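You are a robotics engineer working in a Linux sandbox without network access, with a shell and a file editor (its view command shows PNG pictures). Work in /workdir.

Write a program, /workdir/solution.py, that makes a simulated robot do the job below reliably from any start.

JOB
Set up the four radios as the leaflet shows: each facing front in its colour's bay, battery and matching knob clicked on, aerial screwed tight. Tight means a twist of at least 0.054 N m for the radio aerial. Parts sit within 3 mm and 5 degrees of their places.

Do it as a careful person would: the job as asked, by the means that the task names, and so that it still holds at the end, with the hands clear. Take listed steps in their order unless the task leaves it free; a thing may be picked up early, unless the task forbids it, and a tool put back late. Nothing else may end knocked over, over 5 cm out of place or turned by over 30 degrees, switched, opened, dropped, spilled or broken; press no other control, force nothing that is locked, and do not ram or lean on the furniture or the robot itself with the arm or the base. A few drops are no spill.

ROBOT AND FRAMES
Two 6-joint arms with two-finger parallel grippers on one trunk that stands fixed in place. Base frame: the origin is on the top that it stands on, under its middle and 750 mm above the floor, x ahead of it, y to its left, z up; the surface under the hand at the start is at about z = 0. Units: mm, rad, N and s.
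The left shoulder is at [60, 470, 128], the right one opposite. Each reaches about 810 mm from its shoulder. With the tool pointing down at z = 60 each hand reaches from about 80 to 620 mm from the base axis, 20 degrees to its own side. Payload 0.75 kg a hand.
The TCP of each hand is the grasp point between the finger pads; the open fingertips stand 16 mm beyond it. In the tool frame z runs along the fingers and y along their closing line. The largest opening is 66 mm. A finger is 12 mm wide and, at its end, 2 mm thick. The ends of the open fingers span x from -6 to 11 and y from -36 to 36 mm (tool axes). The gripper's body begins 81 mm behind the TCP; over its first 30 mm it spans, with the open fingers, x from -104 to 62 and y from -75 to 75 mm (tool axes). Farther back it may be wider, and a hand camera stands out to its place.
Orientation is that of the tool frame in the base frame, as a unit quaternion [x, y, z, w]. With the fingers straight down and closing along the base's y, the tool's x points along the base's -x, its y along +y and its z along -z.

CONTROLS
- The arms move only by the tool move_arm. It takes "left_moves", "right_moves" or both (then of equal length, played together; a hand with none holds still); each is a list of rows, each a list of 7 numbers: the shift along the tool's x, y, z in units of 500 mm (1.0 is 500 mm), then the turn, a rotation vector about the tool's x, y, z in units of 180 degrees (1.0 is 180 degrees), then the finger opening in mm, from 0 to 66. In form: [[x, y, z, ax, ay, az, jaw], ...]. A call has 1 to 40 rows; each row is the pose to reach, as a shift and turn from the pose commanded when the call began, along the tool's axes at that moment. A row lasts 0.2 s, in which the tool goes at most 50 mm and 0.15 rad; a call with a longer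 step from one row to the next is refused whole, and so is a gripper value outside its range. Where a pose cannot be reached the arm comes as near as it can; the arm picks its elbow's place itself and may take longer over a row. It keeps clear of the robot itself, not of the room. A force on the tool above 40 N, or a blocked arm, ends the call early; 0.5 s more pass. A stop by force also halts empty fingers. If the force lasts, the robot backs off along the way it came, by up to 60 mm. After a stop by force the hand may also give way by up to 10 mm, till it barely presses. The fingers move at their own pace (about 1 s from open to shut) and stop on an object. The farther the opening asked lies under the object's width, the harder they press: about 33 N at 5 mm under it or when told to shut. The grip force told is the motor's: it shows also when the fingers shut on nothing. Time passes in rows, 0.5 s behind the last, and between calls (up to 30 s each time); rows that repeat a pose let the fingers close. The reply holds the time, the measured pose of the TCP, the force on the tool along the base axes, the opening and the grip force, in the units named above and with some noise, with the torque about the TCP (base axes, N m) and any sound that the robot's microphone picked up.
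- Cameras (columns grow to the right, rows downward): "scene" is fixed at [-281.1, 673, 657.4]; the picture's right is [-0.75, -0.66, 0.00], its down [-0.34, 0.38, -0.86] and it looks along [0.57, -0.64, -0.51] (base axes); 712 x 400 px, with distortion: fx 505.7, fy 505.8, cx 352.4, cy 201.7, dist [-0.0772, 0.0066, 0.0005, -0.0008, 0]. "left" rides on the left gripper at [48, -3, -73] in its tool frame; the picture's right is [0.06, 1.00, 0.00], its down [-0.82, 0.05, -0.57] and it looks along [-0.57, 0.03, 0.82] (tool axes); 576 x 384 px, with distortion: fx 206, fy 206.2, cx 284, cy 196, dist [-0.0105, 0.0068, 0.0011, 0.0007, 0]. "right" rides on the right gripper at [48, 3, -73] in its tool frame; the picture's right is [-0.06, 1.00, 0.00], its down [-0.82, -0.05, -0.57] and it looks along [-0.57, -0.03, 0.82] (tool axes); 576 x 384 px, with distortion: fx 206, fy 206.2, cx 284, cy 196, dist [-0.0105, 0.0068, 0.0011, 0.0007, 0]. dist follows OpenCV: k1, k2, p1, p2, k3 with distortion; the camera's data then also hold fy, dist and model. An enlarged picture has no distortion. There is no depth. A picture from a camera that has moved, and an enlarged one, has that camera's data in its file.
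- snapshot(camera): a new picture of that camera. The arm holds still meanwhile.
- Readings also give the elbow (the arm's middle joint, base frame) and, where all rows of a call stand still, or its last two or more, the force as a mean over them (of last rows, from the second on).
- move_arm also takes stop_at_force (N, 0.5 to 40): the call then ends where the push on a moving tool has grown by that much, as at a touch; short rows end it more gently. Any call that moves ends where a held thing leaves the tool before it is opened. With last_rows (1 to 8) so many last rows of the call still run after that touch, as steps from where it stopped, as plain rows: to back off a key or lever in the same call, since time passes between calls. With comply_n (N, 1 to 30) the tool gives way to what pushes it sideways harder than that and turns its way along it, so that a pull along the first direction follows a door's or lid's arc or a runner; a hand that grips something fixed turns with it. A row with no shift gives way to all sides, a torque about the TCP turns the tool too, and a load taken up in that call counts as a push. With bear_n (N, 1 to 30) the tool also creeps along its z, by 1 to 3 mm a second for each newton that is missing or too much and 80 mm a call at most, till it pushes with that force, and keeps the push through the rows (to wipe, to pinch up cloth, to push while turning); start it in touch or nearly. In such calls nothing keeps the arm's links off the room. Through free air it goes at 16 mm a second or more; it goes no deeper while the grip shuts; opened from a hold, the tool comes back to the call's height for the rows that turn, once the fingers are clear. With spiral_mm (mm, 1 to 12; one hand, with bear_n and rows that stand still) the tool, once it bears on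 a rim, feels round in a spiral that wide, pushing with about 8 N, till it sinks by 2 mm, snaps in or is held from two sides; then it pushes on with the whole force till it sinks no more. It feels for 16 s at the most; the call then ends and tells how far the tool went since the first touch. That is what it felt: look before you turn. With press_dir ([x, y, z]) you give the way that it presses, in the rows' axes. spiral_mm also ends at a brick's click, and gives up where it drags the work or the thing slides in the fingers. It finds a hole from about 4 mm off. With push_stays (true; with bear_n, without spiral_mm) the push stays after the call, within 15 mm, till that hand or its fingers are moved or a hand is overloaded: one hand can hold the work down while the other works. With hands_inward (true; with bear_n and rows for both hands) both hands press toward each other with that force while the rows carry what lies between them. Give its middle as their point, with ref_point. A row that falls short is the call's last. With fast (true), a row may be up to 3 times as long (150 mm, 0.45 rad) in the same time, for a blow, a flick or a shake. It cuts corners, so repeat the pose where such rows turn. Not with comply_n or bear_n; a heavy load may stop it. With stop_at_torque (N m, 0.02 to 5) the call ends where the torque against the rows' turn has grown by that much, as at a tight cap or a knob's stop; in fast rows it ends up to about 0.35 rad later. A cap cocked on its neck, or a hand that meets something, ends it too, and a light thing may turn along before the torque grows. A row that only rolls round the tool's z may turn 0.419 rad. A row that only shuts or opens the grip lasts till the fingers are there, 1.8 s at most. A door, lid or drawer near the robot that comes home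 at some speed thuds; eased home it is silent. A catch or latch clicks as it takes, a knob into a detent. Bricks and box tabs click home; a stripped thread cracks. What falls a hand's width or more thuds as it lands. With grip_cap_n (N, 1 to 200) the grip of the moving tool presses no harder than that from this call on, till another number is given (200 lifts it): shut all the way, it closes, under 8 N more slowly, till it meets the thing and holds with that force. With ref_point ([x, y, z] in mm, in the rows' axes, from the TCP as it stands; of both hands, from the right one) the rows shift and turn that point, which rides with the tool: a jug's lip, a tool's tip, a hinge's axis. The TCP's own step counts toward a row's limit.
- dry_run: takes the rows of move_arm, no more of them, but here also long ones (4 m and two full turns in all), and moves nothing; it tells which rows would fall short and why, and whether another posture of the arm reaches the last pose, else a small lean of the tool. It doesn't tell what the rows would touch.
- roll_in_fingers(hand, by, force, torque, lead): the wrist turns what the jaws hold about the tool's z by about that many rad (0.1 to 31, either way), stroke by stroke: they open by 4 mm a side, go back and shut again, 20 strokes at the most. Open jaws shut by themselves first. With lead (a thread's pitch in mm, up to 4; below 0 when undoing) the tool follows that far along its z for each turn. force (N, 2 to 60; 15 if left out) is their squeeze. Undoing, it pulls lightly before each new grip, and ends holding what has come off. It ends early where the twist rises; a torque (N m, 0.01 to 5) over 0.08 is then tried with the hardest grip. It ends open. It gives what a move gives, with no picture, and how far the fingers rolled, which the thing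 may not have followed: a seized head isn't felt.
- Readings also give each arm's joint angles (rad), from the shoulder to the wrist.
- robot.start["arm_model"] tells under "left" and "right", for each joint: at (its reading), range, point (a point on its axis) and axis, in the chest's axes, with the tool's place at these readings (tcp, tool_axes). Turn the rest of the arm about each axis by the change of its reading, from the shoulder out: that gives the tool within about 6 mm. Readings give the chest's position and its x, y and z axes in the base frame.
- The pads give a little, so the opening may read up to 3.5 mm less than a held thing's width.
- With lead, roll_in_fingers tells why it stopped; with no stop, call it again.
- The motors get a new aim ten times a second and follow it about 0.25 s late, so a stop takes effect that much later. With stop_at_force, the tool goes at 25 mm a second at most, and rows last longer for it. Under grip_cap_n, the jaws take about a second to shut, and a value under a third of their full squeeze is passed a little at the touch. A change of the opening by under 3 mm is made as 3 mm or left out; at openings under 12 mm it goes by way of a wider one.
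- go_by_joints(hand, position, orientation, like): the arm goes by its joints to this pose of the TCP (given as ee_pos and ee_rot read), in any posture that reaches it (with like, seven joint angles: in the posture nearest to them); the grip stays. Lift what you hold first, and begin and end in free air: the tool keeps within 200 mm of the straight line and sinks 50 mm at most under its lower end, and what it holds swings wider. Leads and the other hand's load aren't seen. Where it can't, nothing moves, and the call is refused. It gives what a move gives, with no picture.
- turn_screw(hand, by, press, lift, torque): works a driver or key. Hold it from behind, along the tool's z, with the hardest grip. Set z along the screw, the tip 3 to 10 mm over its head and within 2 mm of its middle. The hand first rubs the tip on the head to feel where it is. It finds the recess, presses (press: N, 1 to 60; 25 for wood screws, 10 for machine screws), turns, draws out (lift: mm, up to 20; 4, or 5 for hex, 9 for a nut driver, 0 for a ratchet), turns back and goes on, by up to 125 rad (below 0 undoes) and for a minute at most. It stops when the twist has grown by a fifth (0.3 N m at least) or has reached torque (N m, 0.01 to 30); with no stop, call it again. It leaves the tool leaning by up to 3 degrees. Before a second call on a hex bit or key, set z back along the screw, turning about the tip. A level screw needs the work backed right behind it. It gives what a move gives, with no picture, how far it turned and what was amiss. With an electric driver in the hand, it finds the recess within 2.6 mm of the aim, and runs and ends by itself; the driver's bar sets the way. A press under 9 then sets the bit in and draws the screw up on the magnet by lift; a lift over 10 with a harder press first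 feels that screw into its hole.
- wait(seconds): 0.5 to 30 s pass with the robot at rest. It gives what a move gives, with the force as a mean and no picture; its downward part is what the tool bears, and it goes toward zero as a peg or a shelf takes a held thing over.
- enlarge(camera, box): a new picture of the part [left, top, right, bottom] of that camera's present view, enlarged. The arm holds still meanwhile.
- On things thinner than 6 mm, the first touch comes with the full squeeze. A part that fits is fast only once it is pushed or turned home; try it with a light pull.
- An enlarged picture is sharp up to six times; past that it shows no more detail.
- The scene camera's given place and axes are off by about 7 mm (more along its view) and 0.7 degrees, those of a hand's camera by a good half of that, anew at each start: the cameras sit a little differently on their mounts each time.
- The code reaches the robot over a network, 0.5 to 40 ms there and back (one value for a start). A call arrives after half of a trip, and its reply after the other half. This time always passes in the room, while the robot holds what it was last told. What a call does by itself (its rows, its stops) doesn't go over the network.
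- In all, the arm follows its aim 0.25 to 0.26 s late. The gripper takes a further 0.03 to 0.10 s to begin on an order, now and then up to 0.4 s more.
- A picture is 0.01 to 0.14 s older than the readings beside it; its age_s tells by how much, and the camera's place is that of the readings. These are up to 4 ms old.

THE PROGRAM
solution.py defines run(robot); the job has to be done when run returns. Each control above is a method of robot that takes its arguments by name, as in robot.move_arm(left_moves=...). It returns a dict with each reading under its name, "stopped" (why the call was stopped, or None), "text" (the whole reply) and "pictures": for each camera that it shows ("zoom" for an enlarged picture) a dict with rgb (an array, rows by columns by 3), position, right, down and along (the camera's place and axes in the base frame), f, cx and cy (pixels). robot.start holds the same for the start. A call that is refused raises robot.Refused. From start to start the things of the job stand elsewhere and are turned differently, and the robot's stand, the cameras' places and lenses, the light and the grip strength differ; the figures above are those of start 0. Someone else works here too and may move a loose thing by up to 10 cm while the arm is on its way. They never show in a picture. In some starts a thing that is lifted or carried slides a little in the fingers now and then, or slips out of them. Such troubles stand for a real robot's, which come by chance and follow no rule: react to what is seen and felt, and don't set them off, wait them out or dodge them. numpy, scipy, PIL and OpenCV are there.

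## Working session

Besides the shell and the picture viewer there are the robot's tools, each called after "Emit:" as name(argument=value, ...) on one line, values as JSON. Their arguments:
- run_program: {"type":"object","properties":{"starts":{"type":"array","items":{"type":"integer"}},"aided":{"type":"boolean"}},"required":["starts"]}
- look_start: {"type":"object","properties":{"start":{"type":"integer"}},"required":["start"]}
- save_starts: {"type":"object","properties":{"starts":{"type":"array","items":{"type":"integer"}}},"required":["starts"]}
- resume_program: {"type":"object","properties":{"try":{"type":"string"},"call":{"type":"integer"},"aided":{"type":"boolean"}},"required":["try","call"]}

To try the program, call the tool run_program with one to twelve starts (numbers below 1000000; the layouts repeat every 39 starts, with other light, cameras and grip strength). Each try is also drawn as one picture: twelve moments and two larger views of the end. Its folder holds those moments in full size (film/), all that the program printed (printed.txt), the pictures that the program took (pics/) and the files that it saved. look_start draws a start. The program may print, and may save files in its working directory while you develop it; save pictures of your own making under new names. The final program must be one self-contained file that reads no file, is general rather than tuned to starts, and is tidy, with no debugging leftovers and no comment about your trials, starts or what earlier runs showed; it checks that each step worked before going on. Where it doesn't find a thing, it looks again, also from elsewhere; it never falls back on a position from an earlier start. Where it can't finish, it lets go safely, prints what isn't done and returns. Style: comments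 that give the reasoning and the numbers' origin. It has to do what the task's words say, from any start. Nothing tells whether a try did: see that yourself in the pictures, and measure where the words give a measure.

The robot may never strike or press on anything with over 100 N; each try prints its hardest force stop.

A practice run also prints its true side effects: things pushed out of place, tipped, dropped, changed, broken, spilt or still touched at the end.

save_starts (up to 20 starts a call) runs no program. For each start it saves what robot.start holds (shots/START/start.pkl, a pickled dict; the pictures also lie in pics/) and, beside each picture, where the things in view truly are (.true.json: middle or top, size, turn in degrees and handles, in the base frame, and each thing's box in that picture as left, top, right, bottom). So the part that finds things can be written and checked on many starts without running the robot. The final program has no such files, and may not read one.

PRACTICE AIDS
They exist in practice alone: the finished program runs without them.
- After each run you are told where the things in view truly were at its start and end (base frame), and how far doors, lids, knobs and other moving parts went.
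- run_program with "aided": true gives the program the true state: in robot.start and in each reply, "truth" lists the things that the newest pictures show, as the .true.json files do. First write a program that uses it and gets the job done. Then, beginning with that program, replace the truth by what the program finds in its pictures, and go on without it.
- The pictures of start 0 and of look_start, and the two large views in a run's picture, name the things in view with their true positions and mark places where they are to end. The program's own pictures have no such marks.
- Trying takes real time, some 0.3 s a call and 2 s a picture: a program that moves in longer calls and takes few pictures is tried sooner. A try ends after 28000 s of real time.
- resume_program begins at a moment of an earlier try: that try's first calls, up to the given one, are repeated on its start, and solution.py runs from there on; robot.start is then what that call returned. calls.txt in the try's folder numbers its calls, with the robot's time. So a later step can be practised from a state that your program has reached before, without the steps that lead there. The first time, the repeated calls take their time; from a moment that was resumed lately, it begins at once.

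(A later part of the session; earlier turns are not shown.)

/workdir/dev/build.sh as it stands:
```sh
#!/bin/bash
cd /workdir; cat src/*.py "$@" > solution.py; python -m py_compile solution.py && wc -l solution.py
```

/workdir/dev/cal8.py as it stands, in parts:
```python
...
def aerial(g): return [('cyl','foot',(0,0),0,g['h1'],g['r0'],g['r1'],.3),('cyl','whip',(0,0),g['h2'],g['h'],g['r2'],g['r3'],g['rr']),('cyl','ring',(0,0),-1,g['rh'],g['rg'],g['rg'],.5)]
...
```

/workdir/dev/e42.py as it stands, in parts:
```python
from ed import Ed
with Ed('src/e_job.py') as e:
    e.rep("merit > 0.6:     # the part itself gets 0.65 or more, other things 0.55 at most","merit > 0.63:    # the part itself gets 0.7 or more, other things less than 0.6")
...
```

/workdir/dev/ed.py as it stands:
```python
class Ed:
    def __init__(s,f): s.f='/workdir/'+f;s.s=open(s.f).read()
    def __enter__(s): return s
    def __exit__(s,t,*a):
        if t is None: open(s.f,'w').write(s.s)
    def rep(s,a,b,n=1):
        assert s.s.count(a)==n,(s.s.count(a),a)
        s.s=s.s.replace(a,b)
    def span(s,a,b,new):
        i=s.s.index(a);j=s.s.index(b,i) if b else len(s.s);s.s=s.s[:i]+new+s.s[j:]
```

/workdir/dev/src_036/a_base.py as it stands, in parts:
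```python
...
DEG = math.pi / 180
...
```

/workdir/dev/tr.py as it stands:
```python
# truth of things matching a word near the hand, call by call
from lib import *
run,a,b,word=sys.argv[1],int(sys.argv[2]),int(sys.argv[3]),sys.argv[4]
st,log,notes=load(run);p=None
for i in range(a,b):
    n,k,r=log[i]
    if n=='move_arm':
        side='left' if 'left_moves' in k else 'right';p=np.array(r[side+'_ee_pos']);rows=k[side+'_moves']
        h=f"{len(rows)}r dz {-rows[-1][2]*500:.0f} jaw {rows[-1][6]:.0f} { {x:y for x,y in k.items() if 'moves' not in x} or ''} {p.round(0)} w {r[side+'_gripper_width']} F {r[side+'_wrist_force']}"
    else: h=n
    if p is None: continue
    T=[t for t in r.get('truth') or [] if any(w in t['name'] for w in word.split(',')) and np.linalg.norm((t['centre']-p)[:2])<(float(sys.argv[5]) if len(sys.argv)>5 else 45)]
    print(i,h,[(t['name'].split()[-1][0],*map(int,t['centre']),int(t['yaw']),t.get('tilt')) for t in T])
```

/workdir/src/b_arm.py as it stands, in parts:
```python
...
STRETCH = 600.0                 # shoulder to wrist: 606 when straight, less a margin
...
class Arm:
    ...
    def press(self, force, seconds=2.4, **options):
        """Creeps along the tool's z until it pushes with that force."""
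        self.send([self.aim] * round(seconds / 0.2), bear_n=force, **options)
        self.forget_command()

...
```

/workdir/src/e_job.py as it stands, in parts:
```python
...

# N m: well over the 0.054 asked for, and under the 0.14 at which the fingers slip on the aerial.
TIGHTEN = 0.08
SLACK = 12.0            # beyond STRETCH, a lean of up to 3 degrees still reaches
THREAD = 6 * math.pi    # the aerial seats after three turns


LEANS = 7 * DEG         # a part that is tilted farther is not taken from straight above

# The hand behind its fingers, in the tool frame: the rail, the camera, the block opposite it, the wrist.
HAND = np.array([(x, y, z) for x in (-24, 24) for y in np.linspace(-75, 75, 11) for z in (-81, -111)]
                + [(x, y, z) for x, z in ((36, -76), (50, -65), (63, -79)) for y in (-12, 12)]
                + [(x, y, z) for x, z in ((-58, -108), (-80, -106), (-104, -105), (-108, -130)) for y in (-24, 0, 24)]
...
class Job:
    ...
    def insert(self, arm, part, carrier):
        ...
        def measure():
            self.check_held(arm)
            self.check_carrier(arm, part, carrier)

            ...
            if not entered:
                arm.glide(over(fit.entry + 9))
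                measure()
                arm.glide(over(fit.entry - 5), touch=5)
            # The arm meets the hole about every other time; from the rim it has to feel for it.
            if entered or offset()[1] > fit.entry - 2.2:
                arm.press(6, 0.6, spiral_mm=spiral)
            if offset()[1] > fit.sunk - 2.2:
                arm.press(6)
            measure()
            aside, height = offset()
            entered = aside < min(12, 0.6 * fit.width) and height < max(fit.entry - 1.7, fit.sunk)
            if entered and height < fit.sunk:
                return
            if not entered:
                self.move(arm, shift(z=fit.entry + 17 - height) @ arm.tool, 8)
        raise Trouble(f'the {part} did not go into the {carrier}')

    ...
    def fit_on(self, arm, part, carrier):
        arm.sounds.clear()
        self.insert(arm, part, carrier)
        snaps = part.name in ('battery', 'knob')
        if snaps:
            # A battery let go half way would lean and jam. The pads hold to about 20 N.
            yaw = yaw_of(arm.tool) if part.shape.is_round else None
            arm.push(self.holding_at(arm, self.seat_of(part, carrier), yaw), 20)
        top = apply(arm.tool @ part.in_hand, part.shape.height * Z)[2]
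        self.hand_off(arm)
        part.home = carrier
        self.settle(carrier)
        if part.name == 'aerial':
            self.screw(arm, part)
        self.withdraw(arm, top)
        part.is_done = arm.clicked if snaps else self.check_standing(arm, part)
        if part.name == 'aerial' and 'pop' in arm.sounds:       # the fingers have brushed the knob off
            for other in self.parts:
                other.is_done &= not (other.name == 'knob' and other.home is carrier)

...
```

```bash
cd /workdir; cat runs/043_start78/log.txt | cut -c1-200 | awk '{k=$2$3; if(k==p && k=="notallowed"){n++} else {if(n)print "   ...",n,"more"; n=0; print}; p=k}' | head -50
```

```text
[466] install green knob green radio
[469]      not allowed [ 227.8 -439.4   23.8] [ 0.   7.7 -6.4]
   ... 16 more
[488]   TURN green knob right merit 10.9 open 30.5 pick z [-4.5  4.6 -7.7] x up 0.64 goal [ 115. -180.    0.] tilt 0 z [-1.7 -6.2 -7.7]
[491]     sight 0 green knob  sup 0.99 n 77 d [ 2.9 -0.5  0.2  0.2  0.1 -0. ]
[510]     glide [ 0.2  0.6 -0.4] [-0.2 -0.2  0.2] [ 0.5 -0.1  1.5]
[513]     sight 1 green knob held sup 0.89 n 75 d [ 0.3 -0.5  0.   0.1  0.1 -0. ]
[517]     sight 2 green knob held sup 0.89 n 75 d [-0.  -0.  -0.   0.1 -0.1  0. ]
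[526]      landed [0.2 0.4 0.5] [ 0.2  0.7 -0.1] F [0.  0.6 9.5]
[536]     sight 3 green knob  sup 0.97 n 78 d [-0.7  1.3  0.3  0.  -0.   0. ]
[543]     glide [-0.3  0.  -0.7] [-0.1  0.6 -0.2] [0.9 1.1 0.7]
[546]     sight 4 green knob held sup 0.67 n 78 d [-0.6  0.5 -0.1  0.  -0.3 -0. ]
[546]   picked True right green knob w 15.7 [ 2.3 -0.  19.3]
[550]     sight 5 green knob held sup 0.65 n 78 d [ 0.1 -0.1 -0.1 -0.1 -0.1 -0. ]
[551]     sight 6 green radio  sup 0.87 n 134 d [ 0.5  1.7 -0.5 -0.   0.2  0.8]
[551]    rel [ 0.  -1.9 26.3 -0.8 -0.5]
[554]     glide [ 0.9 -0.8 -0.5] [-0.2 -0.   0.1] [1.2 3.8 0.4]
[555]     sight 7 green knob held sup 0.60 n 78 d [ 0.  -0.  -0.1 -0.  -0.1 -0. ]
[556]     sight 8 green radio  sup 0.85 n 132 d [-0.3 -0.   0.2 -0.   0.  -0.3]
[556]    rel [-0.4 -0.9 17.7  0.3  0. ]
[561]     glide [-0.1  0.6  0.1] [-0.1 -0.4  0.1] [0.6 0.1 1.4]
[562]   !! move_arm ['heard: snap']
[562]      press 6 {} tip [264.9 -96.7 110.1] F [ 0.1 -1.1 14.6] w 15.7 t 620.0
[563]     sight 9 green knob held sup 0.65 n 78 d [ 0.  -0.  -0.1 -0.  -0.  -0. ]
[564]     sight 10 green knob held sup 0.60 n 58 d [-0.   0.   0.   0.1  0.1  0. ]
[565]     sight 11 green knob held sup 0.79 n 56 d [-0.  -0.1 -0.   0.   0.   0. ]
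[566]     sight 12 green radio  sup 0.74 n 114 d [ 0.2  0.4  0.2  0.  -0.   0.2]
[566]    rel [ 0.   4.  -6.4  0.1  0.8]
[568]      push [-3.9  0.2  6.3] [-0.3  0.1 -0.1] steps 2 Fmax 16 lat 3 F [ 0.  -0.3 13.1] True
[572]   done green knob [0. 0. 0. 0. 0. 0.]
```

```bash
cd /workdir/dev; python - <<'EOF'
from ed import Ed
with Ed('src/e_job.py') as e:
    e.rep('''                arm.press(6)
            measure()
''','''                arm.press(6)
            if part.name in SNAP_FITS and arm.clicked:
                return
            measure()
''')
    e.rep('''        snaps = part.name in ('battery', 'knob')
        if snaps:
''','''        if part.name in SNAP_FITS:
''')
    e.rep("arm.clicked if snaps else","arm.clicked if part.name in SNAP_FITS else")
    e.rep('''}


# N m: well over the 0.054 asked for, and under the 0.14 at which the fingers slip on the aerial.
TIGHTEN = 0.08
SLACK = 12.0            # beyond STRETCH, a lean of up to 3 degrees still reaches
THREAD = 6 * math.pi    # the aerial seats after three turns


LEANS = 7 * DEG         # a part that is tilted farther is not taken from straight above
''','''}
SNAP_FITS = ('battery', 'knob')
TIGHTEN = 0.08          # N m: well over the 0.054 asked for, and under the 0.14 at which the fingers slip
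THREAD = 6 * math.pi    # the aerial seats after three turns
SLACK = 12.0            # beyond STRETCH, a lean of up to 3 degrees still reaches
LEANS = 7 * DEG         # a part that is tilted farther is not taken from straight above
''')
EOF
cd ..; awk -F'[][]' '$2>=640 && $2<=700' runs/041_start83/log.txt | cut -c1-200 | head -60
```

```text
[641]     sight 130 aerial held sup 0.98 n 60 d [ 0.2 -0.   0.1 -0.  -0.3 -0. ]
[642]     sight 131 green radio  sup 0.89 n 142 d [-0.3  0.3  0.4  0.   0.1 -0.3]
[642]    rel [ 0.5  2.5 26.   0.2 -0.9]
[645]     glide [ 0.  -0.3  1.5] [ 0.2 -0.7 -0.2] [2.4 5.3 2.1]
[646]     sight 132 aerial held sup 0.98 n 61 d [-0.1  0.1 -0.   0.1  0.1 -0. ]
[647]     sight 133 green radio  sup 0.88 n 115 d [ 0.1  0.1  0.1  0.1 -0.  -0.5]
[647]    rel [-0.5 -0.2 13.9 -0.7 -0.1]
[651]     glide [-0.5  0.5 -3.3] [-0.9 -0.2 -0.2] [1.  4.8 2.7]
[652]   !! move_arm ['the right tool went since the first touch: [0.2, 0.4, -1.6]']
[652]      press 6 {'spiral_mm': 2} tip [277.4 -26.6 113.7] F [-2.5  0.3 12.6] w 13.0 t 728.0
[653]     sight 134 aerial held sup 0.98 n 53 d [ 1.5 -0.1  1.2 -0.3 -3.2 -0. ]
[654]     sight 135 green radio  sup 0.89 n 108 d [-0.5  0.7  0.1 -0.1 -0.1  0.5]
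[654]    rel [ 0.4  0.1  3.9  0.5 -0.1]
[655]      roll 1.37 -> 1.38 F [-2.6  1.3 10. ] Tq 0.05 w 12.6 g 27.2
[659]     sight 136 aerial  sup 0.59 n 64 d [ 5.2 -2.1  0.7 -0.4  0.2  0. ]
[659]   MISHAP the aerial is not where it was __init__ centre_on
[667]     sight 137 green radio  sup 0.91 n 124 d [ 0.1 -0.6 -0.4  0.   0.1  0.3]
[668]     sight 138 aerial  sup 0.96 n 95 d [ 0.3  0.3  2.2 -0.2  0.1  0. ]
[671]     sight 139 aerial  sup 0.98 n 95 d [ 0.2 -0.1  0.5  0.1 -0.   0. ]
[672]      centred [ 1.4  0.7 16.4]
[674]      roll 1.32 -> 1.32 F [ 1.1  2.9 -0.1] Tq -0.01 w 12.6 g 26.6
[677]     sight 140 aerial  sup 1.00 n 94 d [ 0.4 -0.7 -0.1  0.  -0.2  0. ]
[679]      centred [ 0.9 -0.2 17.3]
[681]      roll 5.7 -> 5.69 F [ 3.2  2.5 -0.3] Tq 0.0 w 12.6 g 27.2
[684]     sight 141 aerial  sup 1.00 n 94 d [ 0.1 -0.7 -0.7 -0.1 -0.1  0. ]
[684]      centred [ 0.9  0.4 19.2]
[686]      roll 5.72 -> 5.71 F [2.1 2.3 0.1] Tq 0.05 w 12.6 g 27.3
[689]     sight 142 aerial  sup 1.00 n 94 d [-0.1 -0.  -0.8 -0.1 -0.1 -0. ]
[690]      centred [ 1.3  0.2 19.3]
[692]   !! move_arm ['stopped in row 33 (right hand): the torque grew by the amount asked; the commanded pose is now the measured one']
[692]      roll 5.72 -> 4.68 F [-0.7 -1.7 -1.9] Tq -0.12 w 12.6 g 27.0
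[694]     sight 143 aerial  sup 0.97 n 94 d [ 0.4  0.9 -0.8  0.2  0.2 -0. ]
[694]      centred [ 0.6 -0.3 16.5]
[696]   !! move_arm ['stopped in row 3 (right hand): the torque grew by the amount asked; the commanded pose is now the measured one']
[696]      roll 1.04 -> 0.1 F [-1.7 -2.4  0.1] Tq -0.1 w 12.6 g 27.1
[699]   done aerial [ 1.3 -0.3  0.3 -0.  -0.2  0. ]
[699] install aerial blue radio
```

```bash
cd /workdir; awk -F'[][]' '$2>=700 && $2<=770' runs/041_start88/log.txt | cut -c1-200 | head -60; cd dev; python tr.py 041_start88 712 752 "yellow crew,aerial" 40 | cut -c1-220
```

```text
[700]     glide [-0.5 -0.2 -0.2] [0.3 0.3 0.2] [0.  0.3 1.8]
[703]     sight 146 aerial held sup 0.81 n 73 d [-2.5 -2.4  1.2 -0.9  1.7 -0. ]
[704]     sight 147 aerial held sup 0.90 n 79 d [-0.3 -0.3  0.3 -0.1  0.   0. ]
[704]   picked True right aerial w 12.7 [ 7.7  0.4 34.7]
[708]     sight 148 aerial held sup 0.55 n 78 d [-0.5  0.3  0.   0.2  0.6 -0. ]
[709]     sight 149 aerial held sup 1.00 n 68 d [ 0.1  0.1 -0.5 -0.2  0.2  0. ]
[710]     sight 150 yellow radio  sup 0.85 n 174 d [-0.3  0.6 -0.1  0.2 -0.  -0.3]
[710]    rel [ 0.1  4.3 27.6  0.8 -2.6]
[714]     glide [-0.2 -0.6 -3.5] [ 1.4 -0.1  0.2] [0.7 1.2 1.7]
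[715]     sight 151 aerial held sup 1.00 n 68 d [ 0.   0.  -0.1 -0.1  0.1  0. ]
[716]     sight 152 yellow radio  sup 0.86 n 154 d [-0.  -0.2 -0.   0.  -0.  -0.2]
[716]    rel [ 0.1 -0.3 18.9  1.3  0.3]
[722]     glide [-0.3 -0.4 -5.5] [ 2.5 -0.3 -0.3] [-3.2 -4.5  0.1]
[723]   !! move_arm ['the right tool went since the first touch: [-0.3, -0.8, -1.2]']
[723]      press 6 {'spiral_mm': 2} tip [290.2  34.7 113.2] F [ 1.6  4.9 10.7] w 12.7 t 886.5
[724]     sight 153 aerial held sup 1.00 n 66 d [ 0.6 -0.2  0.8 -0.8 -0.9 -0. ]
[725]     sight 154 yellow radio  sup 0.84 n 146 d [-0.7 -0.3  0.4  0.2  0.2 -0.6]
[725]    rel [-0.1 -0.   3.1  1.4 -0.9]
[726]      roll 5.74 -> 5.74 F [ 1.8  3.6 10.7] Tq 0.05 w 12.7 g 33.1
[730]     sight 155 aerial  sup 0.99 n 95 d [ 0.3  0.9  1.  -0.2 -0.4  0. ]
[731]      centred [ 1.2  0.2 16.2]
[733]      roll 5.72 -> 5.72 F [-3.4 -5.8 -3.8] Tq 0.02 w 12.7 g 32.4
[736]     sight 156 aerial  sup 1.00 n 95 d [ 0.5  0.  -0.5  0.1 -0.2  0. ]
[736]      centred [ 1.3  0.7 16.1]
[738]      roll 5.72 -> 5.71 F [ 2.3  2.9 -0.3] Tq 0.03 w 12.4 g 32.8
[741]     sight 157 aerial  sup 1.00 n 94 d [-0.1  0.2 -0.5  0.1 -0.1  0. ]
[741]      centred [ 0.5 -0.1 19.6]
[743]   !! move_arm ['stopped in row 12 (right hand): the torque grew by the amount asked; the commanded pose is now the measured one']
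[743]      roll 5.72 -> 1.58 F [2.4 4.8 1. ] Tq -0.08 w 12.4 g 33.0
[745]     sight 158 aerial  sup 1.00 n 94 d [-0.1 -1.3 -0.7 -0.2 -0.1  0. ]
[746]      centred [ 1.4 -0.8 15.2]
[748]   !! move_arm ['stopped in row 3 (right hand): the torque grew by the amount asked; the commanded pose is now the measured one']
[748]      roll 4.14 -> 0.11 F [3.2 5.5 8.1] Tq -0.08 w 12.7 g 33.5
[753]     sight 159 aerial  sup 1.00 n 95 d [ 0.3  0.1  0.2 -0.   0.   0. ]
[753]   done aerial [ 0.9 -0.  -0.5 -0.2 -0.7  0. ]
[753] install aerial green radio
[759]     sight 160 aerial  sup 0.95 n 62 d [ 1.3 -0.7  1.3  0.   0.   0. ]
[766]     glide [-0.2 -0.9  0. ] [-0.6  0.2  0. ] [0.1 0.8 2.5]
[769]     sight 161 aerial held sup 0.97 n 60 d [ 0.2 -0.2  1.8 -0.5 -0.5 -0. ]
[769]   picked True left aerial w 12.4 [ 0.6 -0.1 33.9]
712 1r dz -3 jaw 0  [283.  35. 168.] w 12.7 F [0.7, 1.9, 1.3] [('r', 270, 34, 66, 155, 0), ('a', 285, 39, 159, 93, 1)]
713 1r dz -2 jaw 0  [282.  34. 167.] w 12.7 F [0.7, 1.2, 1.7] [('r', 270, 34, 66, 155, 0), ('a', 284, 38, 159, 93, 1)]
714 enlarge [('r', 270, 34, 66, 155, 0), ('a', 284, 38, 159, 93, 1)]
715 enlarge [('r', 270, 34, 66, 155, 0), ('a', 284, 38, 159, 93, 1)]
716 1r dz -1 jaw 0  [282.  35. 166.] w 12.7 F [0.6, 1.6, 1.3] [('r', 270, 34, 66, 155, 0), ('a', 284, 38, 158, 93, 1)]
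717 1r dz -2 jaw 0  [282.  34. 164.] w 12.7 F [-3.3, -5.9, -1.4] [('r', 270, 34, 66, 155, 0), ('a', 284, 38, 155, 92, 2)]
718 1r dz -2 jaw 0  [282.  35. 161.] w 12.7 F [-1.7, -1.5, 0.0] [('r', 270, 34, 66, 155, 0), ('a', 285, 39, 153, 93, 1)]
719 1r dz -3 jaw 0  [282.  34. 158.] w 12.7 F [-2.6, -5.4, -2.5] [('r', 270, 34, 66, 155, 0), ('a', 285, 39, 149, 93, 2)]
720 1r dz -2 jaw 0  [282.  35. 158.] w 12.7 F [-1.5, -3.3, -0.3] [('r', 270, 34, 66, 155, 0), ('a', 285, 39, 149, 93, 2)]
721 1r dz -5 jaw 0  [283.  35. 155.] w 12.7 F [-3.2, -4.5, 0.1] [('r', 270, 34, 66, 155, 0), ('a', 285, 39, 147, 93, 2)]
722 3r dz -0 jaw 0 {'bear_n': 6, 'spiral_mm': 2} [284.  35. 151.] w 12.7 F [1.6, 4.9, 10.7] [('r', 271, 34, 66, 155, 1), ('a', 286, 39, 144, 93, 1)]
723 enlarge [('r', 271, 34, 66, 155, 1), ('a', 286, 39, 144, 93, 1)]
724 enlarge [('r', 271, 34, 66, 155, 1), ('a', 286, 39, 144, 93, 1)]
725 20r dz -0 jaw 0 {'stop_at_torque': 0.08} [284.  33. 150.] w 12.7 F [1.8, 3.6, 10.7] [('r', 270, 34, 66, 155, 0), ('a', 285, 37, 143, 122, 0)]
726 1r dz 16 jaw 0  [284.  33. 150.] w 12.7 F [1.9, 2.4, -0.1] [('r', 270, 34, 66, 155, 0), ('a', 286, 37, 143, 122, 0)]
727 2r dz -0 jaw 22  [285.  34. 150.] w 22.6 F [2.4, 5.6, 1.9] [('r', 270, 34, 66, 155, 0), ('a', 286, 37, 143, 122, 0)]
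728 15r dz -0 jaw 22  [285.  33. 155.] w 22.6 F [2.7, 3.8, 1.7] [('r', 270, 34, 66, 155, 0), ('a', 286, 37, 143, 122, 0)]
729 enlarge [('r', 270, 34, 66, 155, 0), ('a', 286, 37, 143, 122, 0)]
730 1r dz -4 jaw 22  [283.  35. 152.] w 22.6 F [1.7, 3.0, 1.6] [('r', 270, 34, 66, 155, 0), ('a', 286, 37, 143, 122, 0)]
731 2r dz -0 jaw 0  [284.  34. 148.] w 12.4 F [2.6, 5.1, 5.5] [('r', 270, 34, 66, 155, 0), ('a', 285, 37, 143, 121, 0)]
732 20r dz -0 jaw 0 {'stop_at_torque': 0.08} [282.  35. 156.] w 12.7 F [-3.4, -5.8, -3.8] [('r', 269, 35, 74, 154, 1), ('a', 283, 38, 151, 154, 1)]
733 2r dz -0 jaw 22  [282.  36. 152.] w 22.6 F [-0.6, -1.3, -1.5] [('r', 270, 34, 66, 155, 0), ('a', 285, 37, 142, 155, 0)]
734 15r dz -0 jaw 22  [282.  35. 151.] w 22.6 F [1.0, 3.5, 1.4] [('r', 270, 34, 66, 155, 0), ('a', 285, 37, 142, 155, 0)]
735 enlarge [('r', 270, 34, 66, 155, 0), ('a', 285, 37, 142, 155, 0)]
736 2r dz -0 jaw 0  [283.  35. 150.] w 12.4 F [0.2, -0.5, -0.3] [('r', 270, 35, 66, 155, 1), ('a', 284, 38, 143, 155, 1)]
737 39r dz -0 jaw 0 {'stop_at_torque': 0.08} [283.  35. 152.] w 12.4 F [2.3, 2.9, -0.3] [('r', 270, 34, 69, 155, 1), ('a', 284, 39, 145, -172, 1)]
738 2r dz -0 jaw 22  [283.  35. 151.] w 22.6 F [-0.7, -3.4, -2.2] [('r', 270, 33, 66, 155, 0), ('a', 285, 36, 141, -172, 0)]
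739 15r dz -0 jaw 22  [284.  35. 154.] w 22.6 F [0.9, 2.9, 2.3] [('r', 270, 33, 66, 155, 0), ('a', 285, 36, 141, -172, 0)]
740 enlarge [('r', 270, 33, 66, 155, 0), ('a', 285, 36, 141, -172, 0)]
741 2r dz -0 jaw 0  [283.  35. 153.] w 12.4 F [-0.2, -1.0, -0.3] [('r', 270, 34, 66, 155, 0), ('a', 284, 37, 142, -172, 1)]
742 39r dz -0 jaw 0 {'stop_at_torque': 0.08} [283.  36. 154.] w 12.4 F [2.4, 4.8, 1.0] [('r', 270, 34, 66, 156, 1), ('a', 284, 37, 142, 98, 1)]
743 2r dz -0 jaw 22  [283.  35. 153.] w 22.3 F [1.1, 3.2, 1.1] [('r', 270, 34, 66, 156, 0), ('a', 285, 37, 141, 97, 0)]
744 enlarge [('r', 270, 34, 66, 156, 0), ('a', 285, 37, 141, 97, 0)]
745 1r dz -5 jaw 22  [283.  37. 149.] w 22.3 F [1.6, 4.3, 1.7] [('r', 270, 34, 66, 156, 0), ('a', 285, 37, 141, 97, 0)]
746 2r dz -0 jaw 0  [283.  37. 148.] w 12.4 F [2.9, 4.3, 3.8] [('r', 270, 34, 66, 156, 0), ('a', 285, 37, 141, 97, 0)]
747 28r dz -0 jaw 0 {'stop_at_torque': 0.08} [283.  37. 148.] w 12.7 F [3.2, 5.5, 8.1] [('r', 270, 34, 66, 156, 0), ('a', 285, 37, 141, 97, 0)]
748 1r dz 12 jaw 0  [283.  36. 154.] w 12.7 F [-1.1, -1.3, -2.5] [('r', 270, 34, 71, 156, 0), ('a', 285, 37, 146, 97, 0)]
749 2r dz -0 jaw 27  [283.  38. 152.] w 26.7 F [3.5, 5.5, 1.9] [('r', 270, 34, 66, 156, 0), ('a', 285, 37, 141, 96, 0)]
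750 9r dz 75 jaw 27  [284.  34. 218.] w 26.7 F [0.5, 2.2, -1.9] [('r', 270, 34, 66, 156, 0), ('a', 285, 37, 141, 96, 0)]
751 2r dz -0 jaw 66  [283.  33. 226.] w 65.7 F [-2.1, -1.7, -1.8] [('r', 270, 34, 66, 156, 0), ('a', 285, 37, 141, 96, 0)]
```

```bash
cd /workdir; dev/build.sh dev/hook.py; rm -rf runs/00* runs/01* runs/020* runs/021* runs/022* runs/023*; du -sh runs
```

```text
2204 solution.py
14G	runs
```

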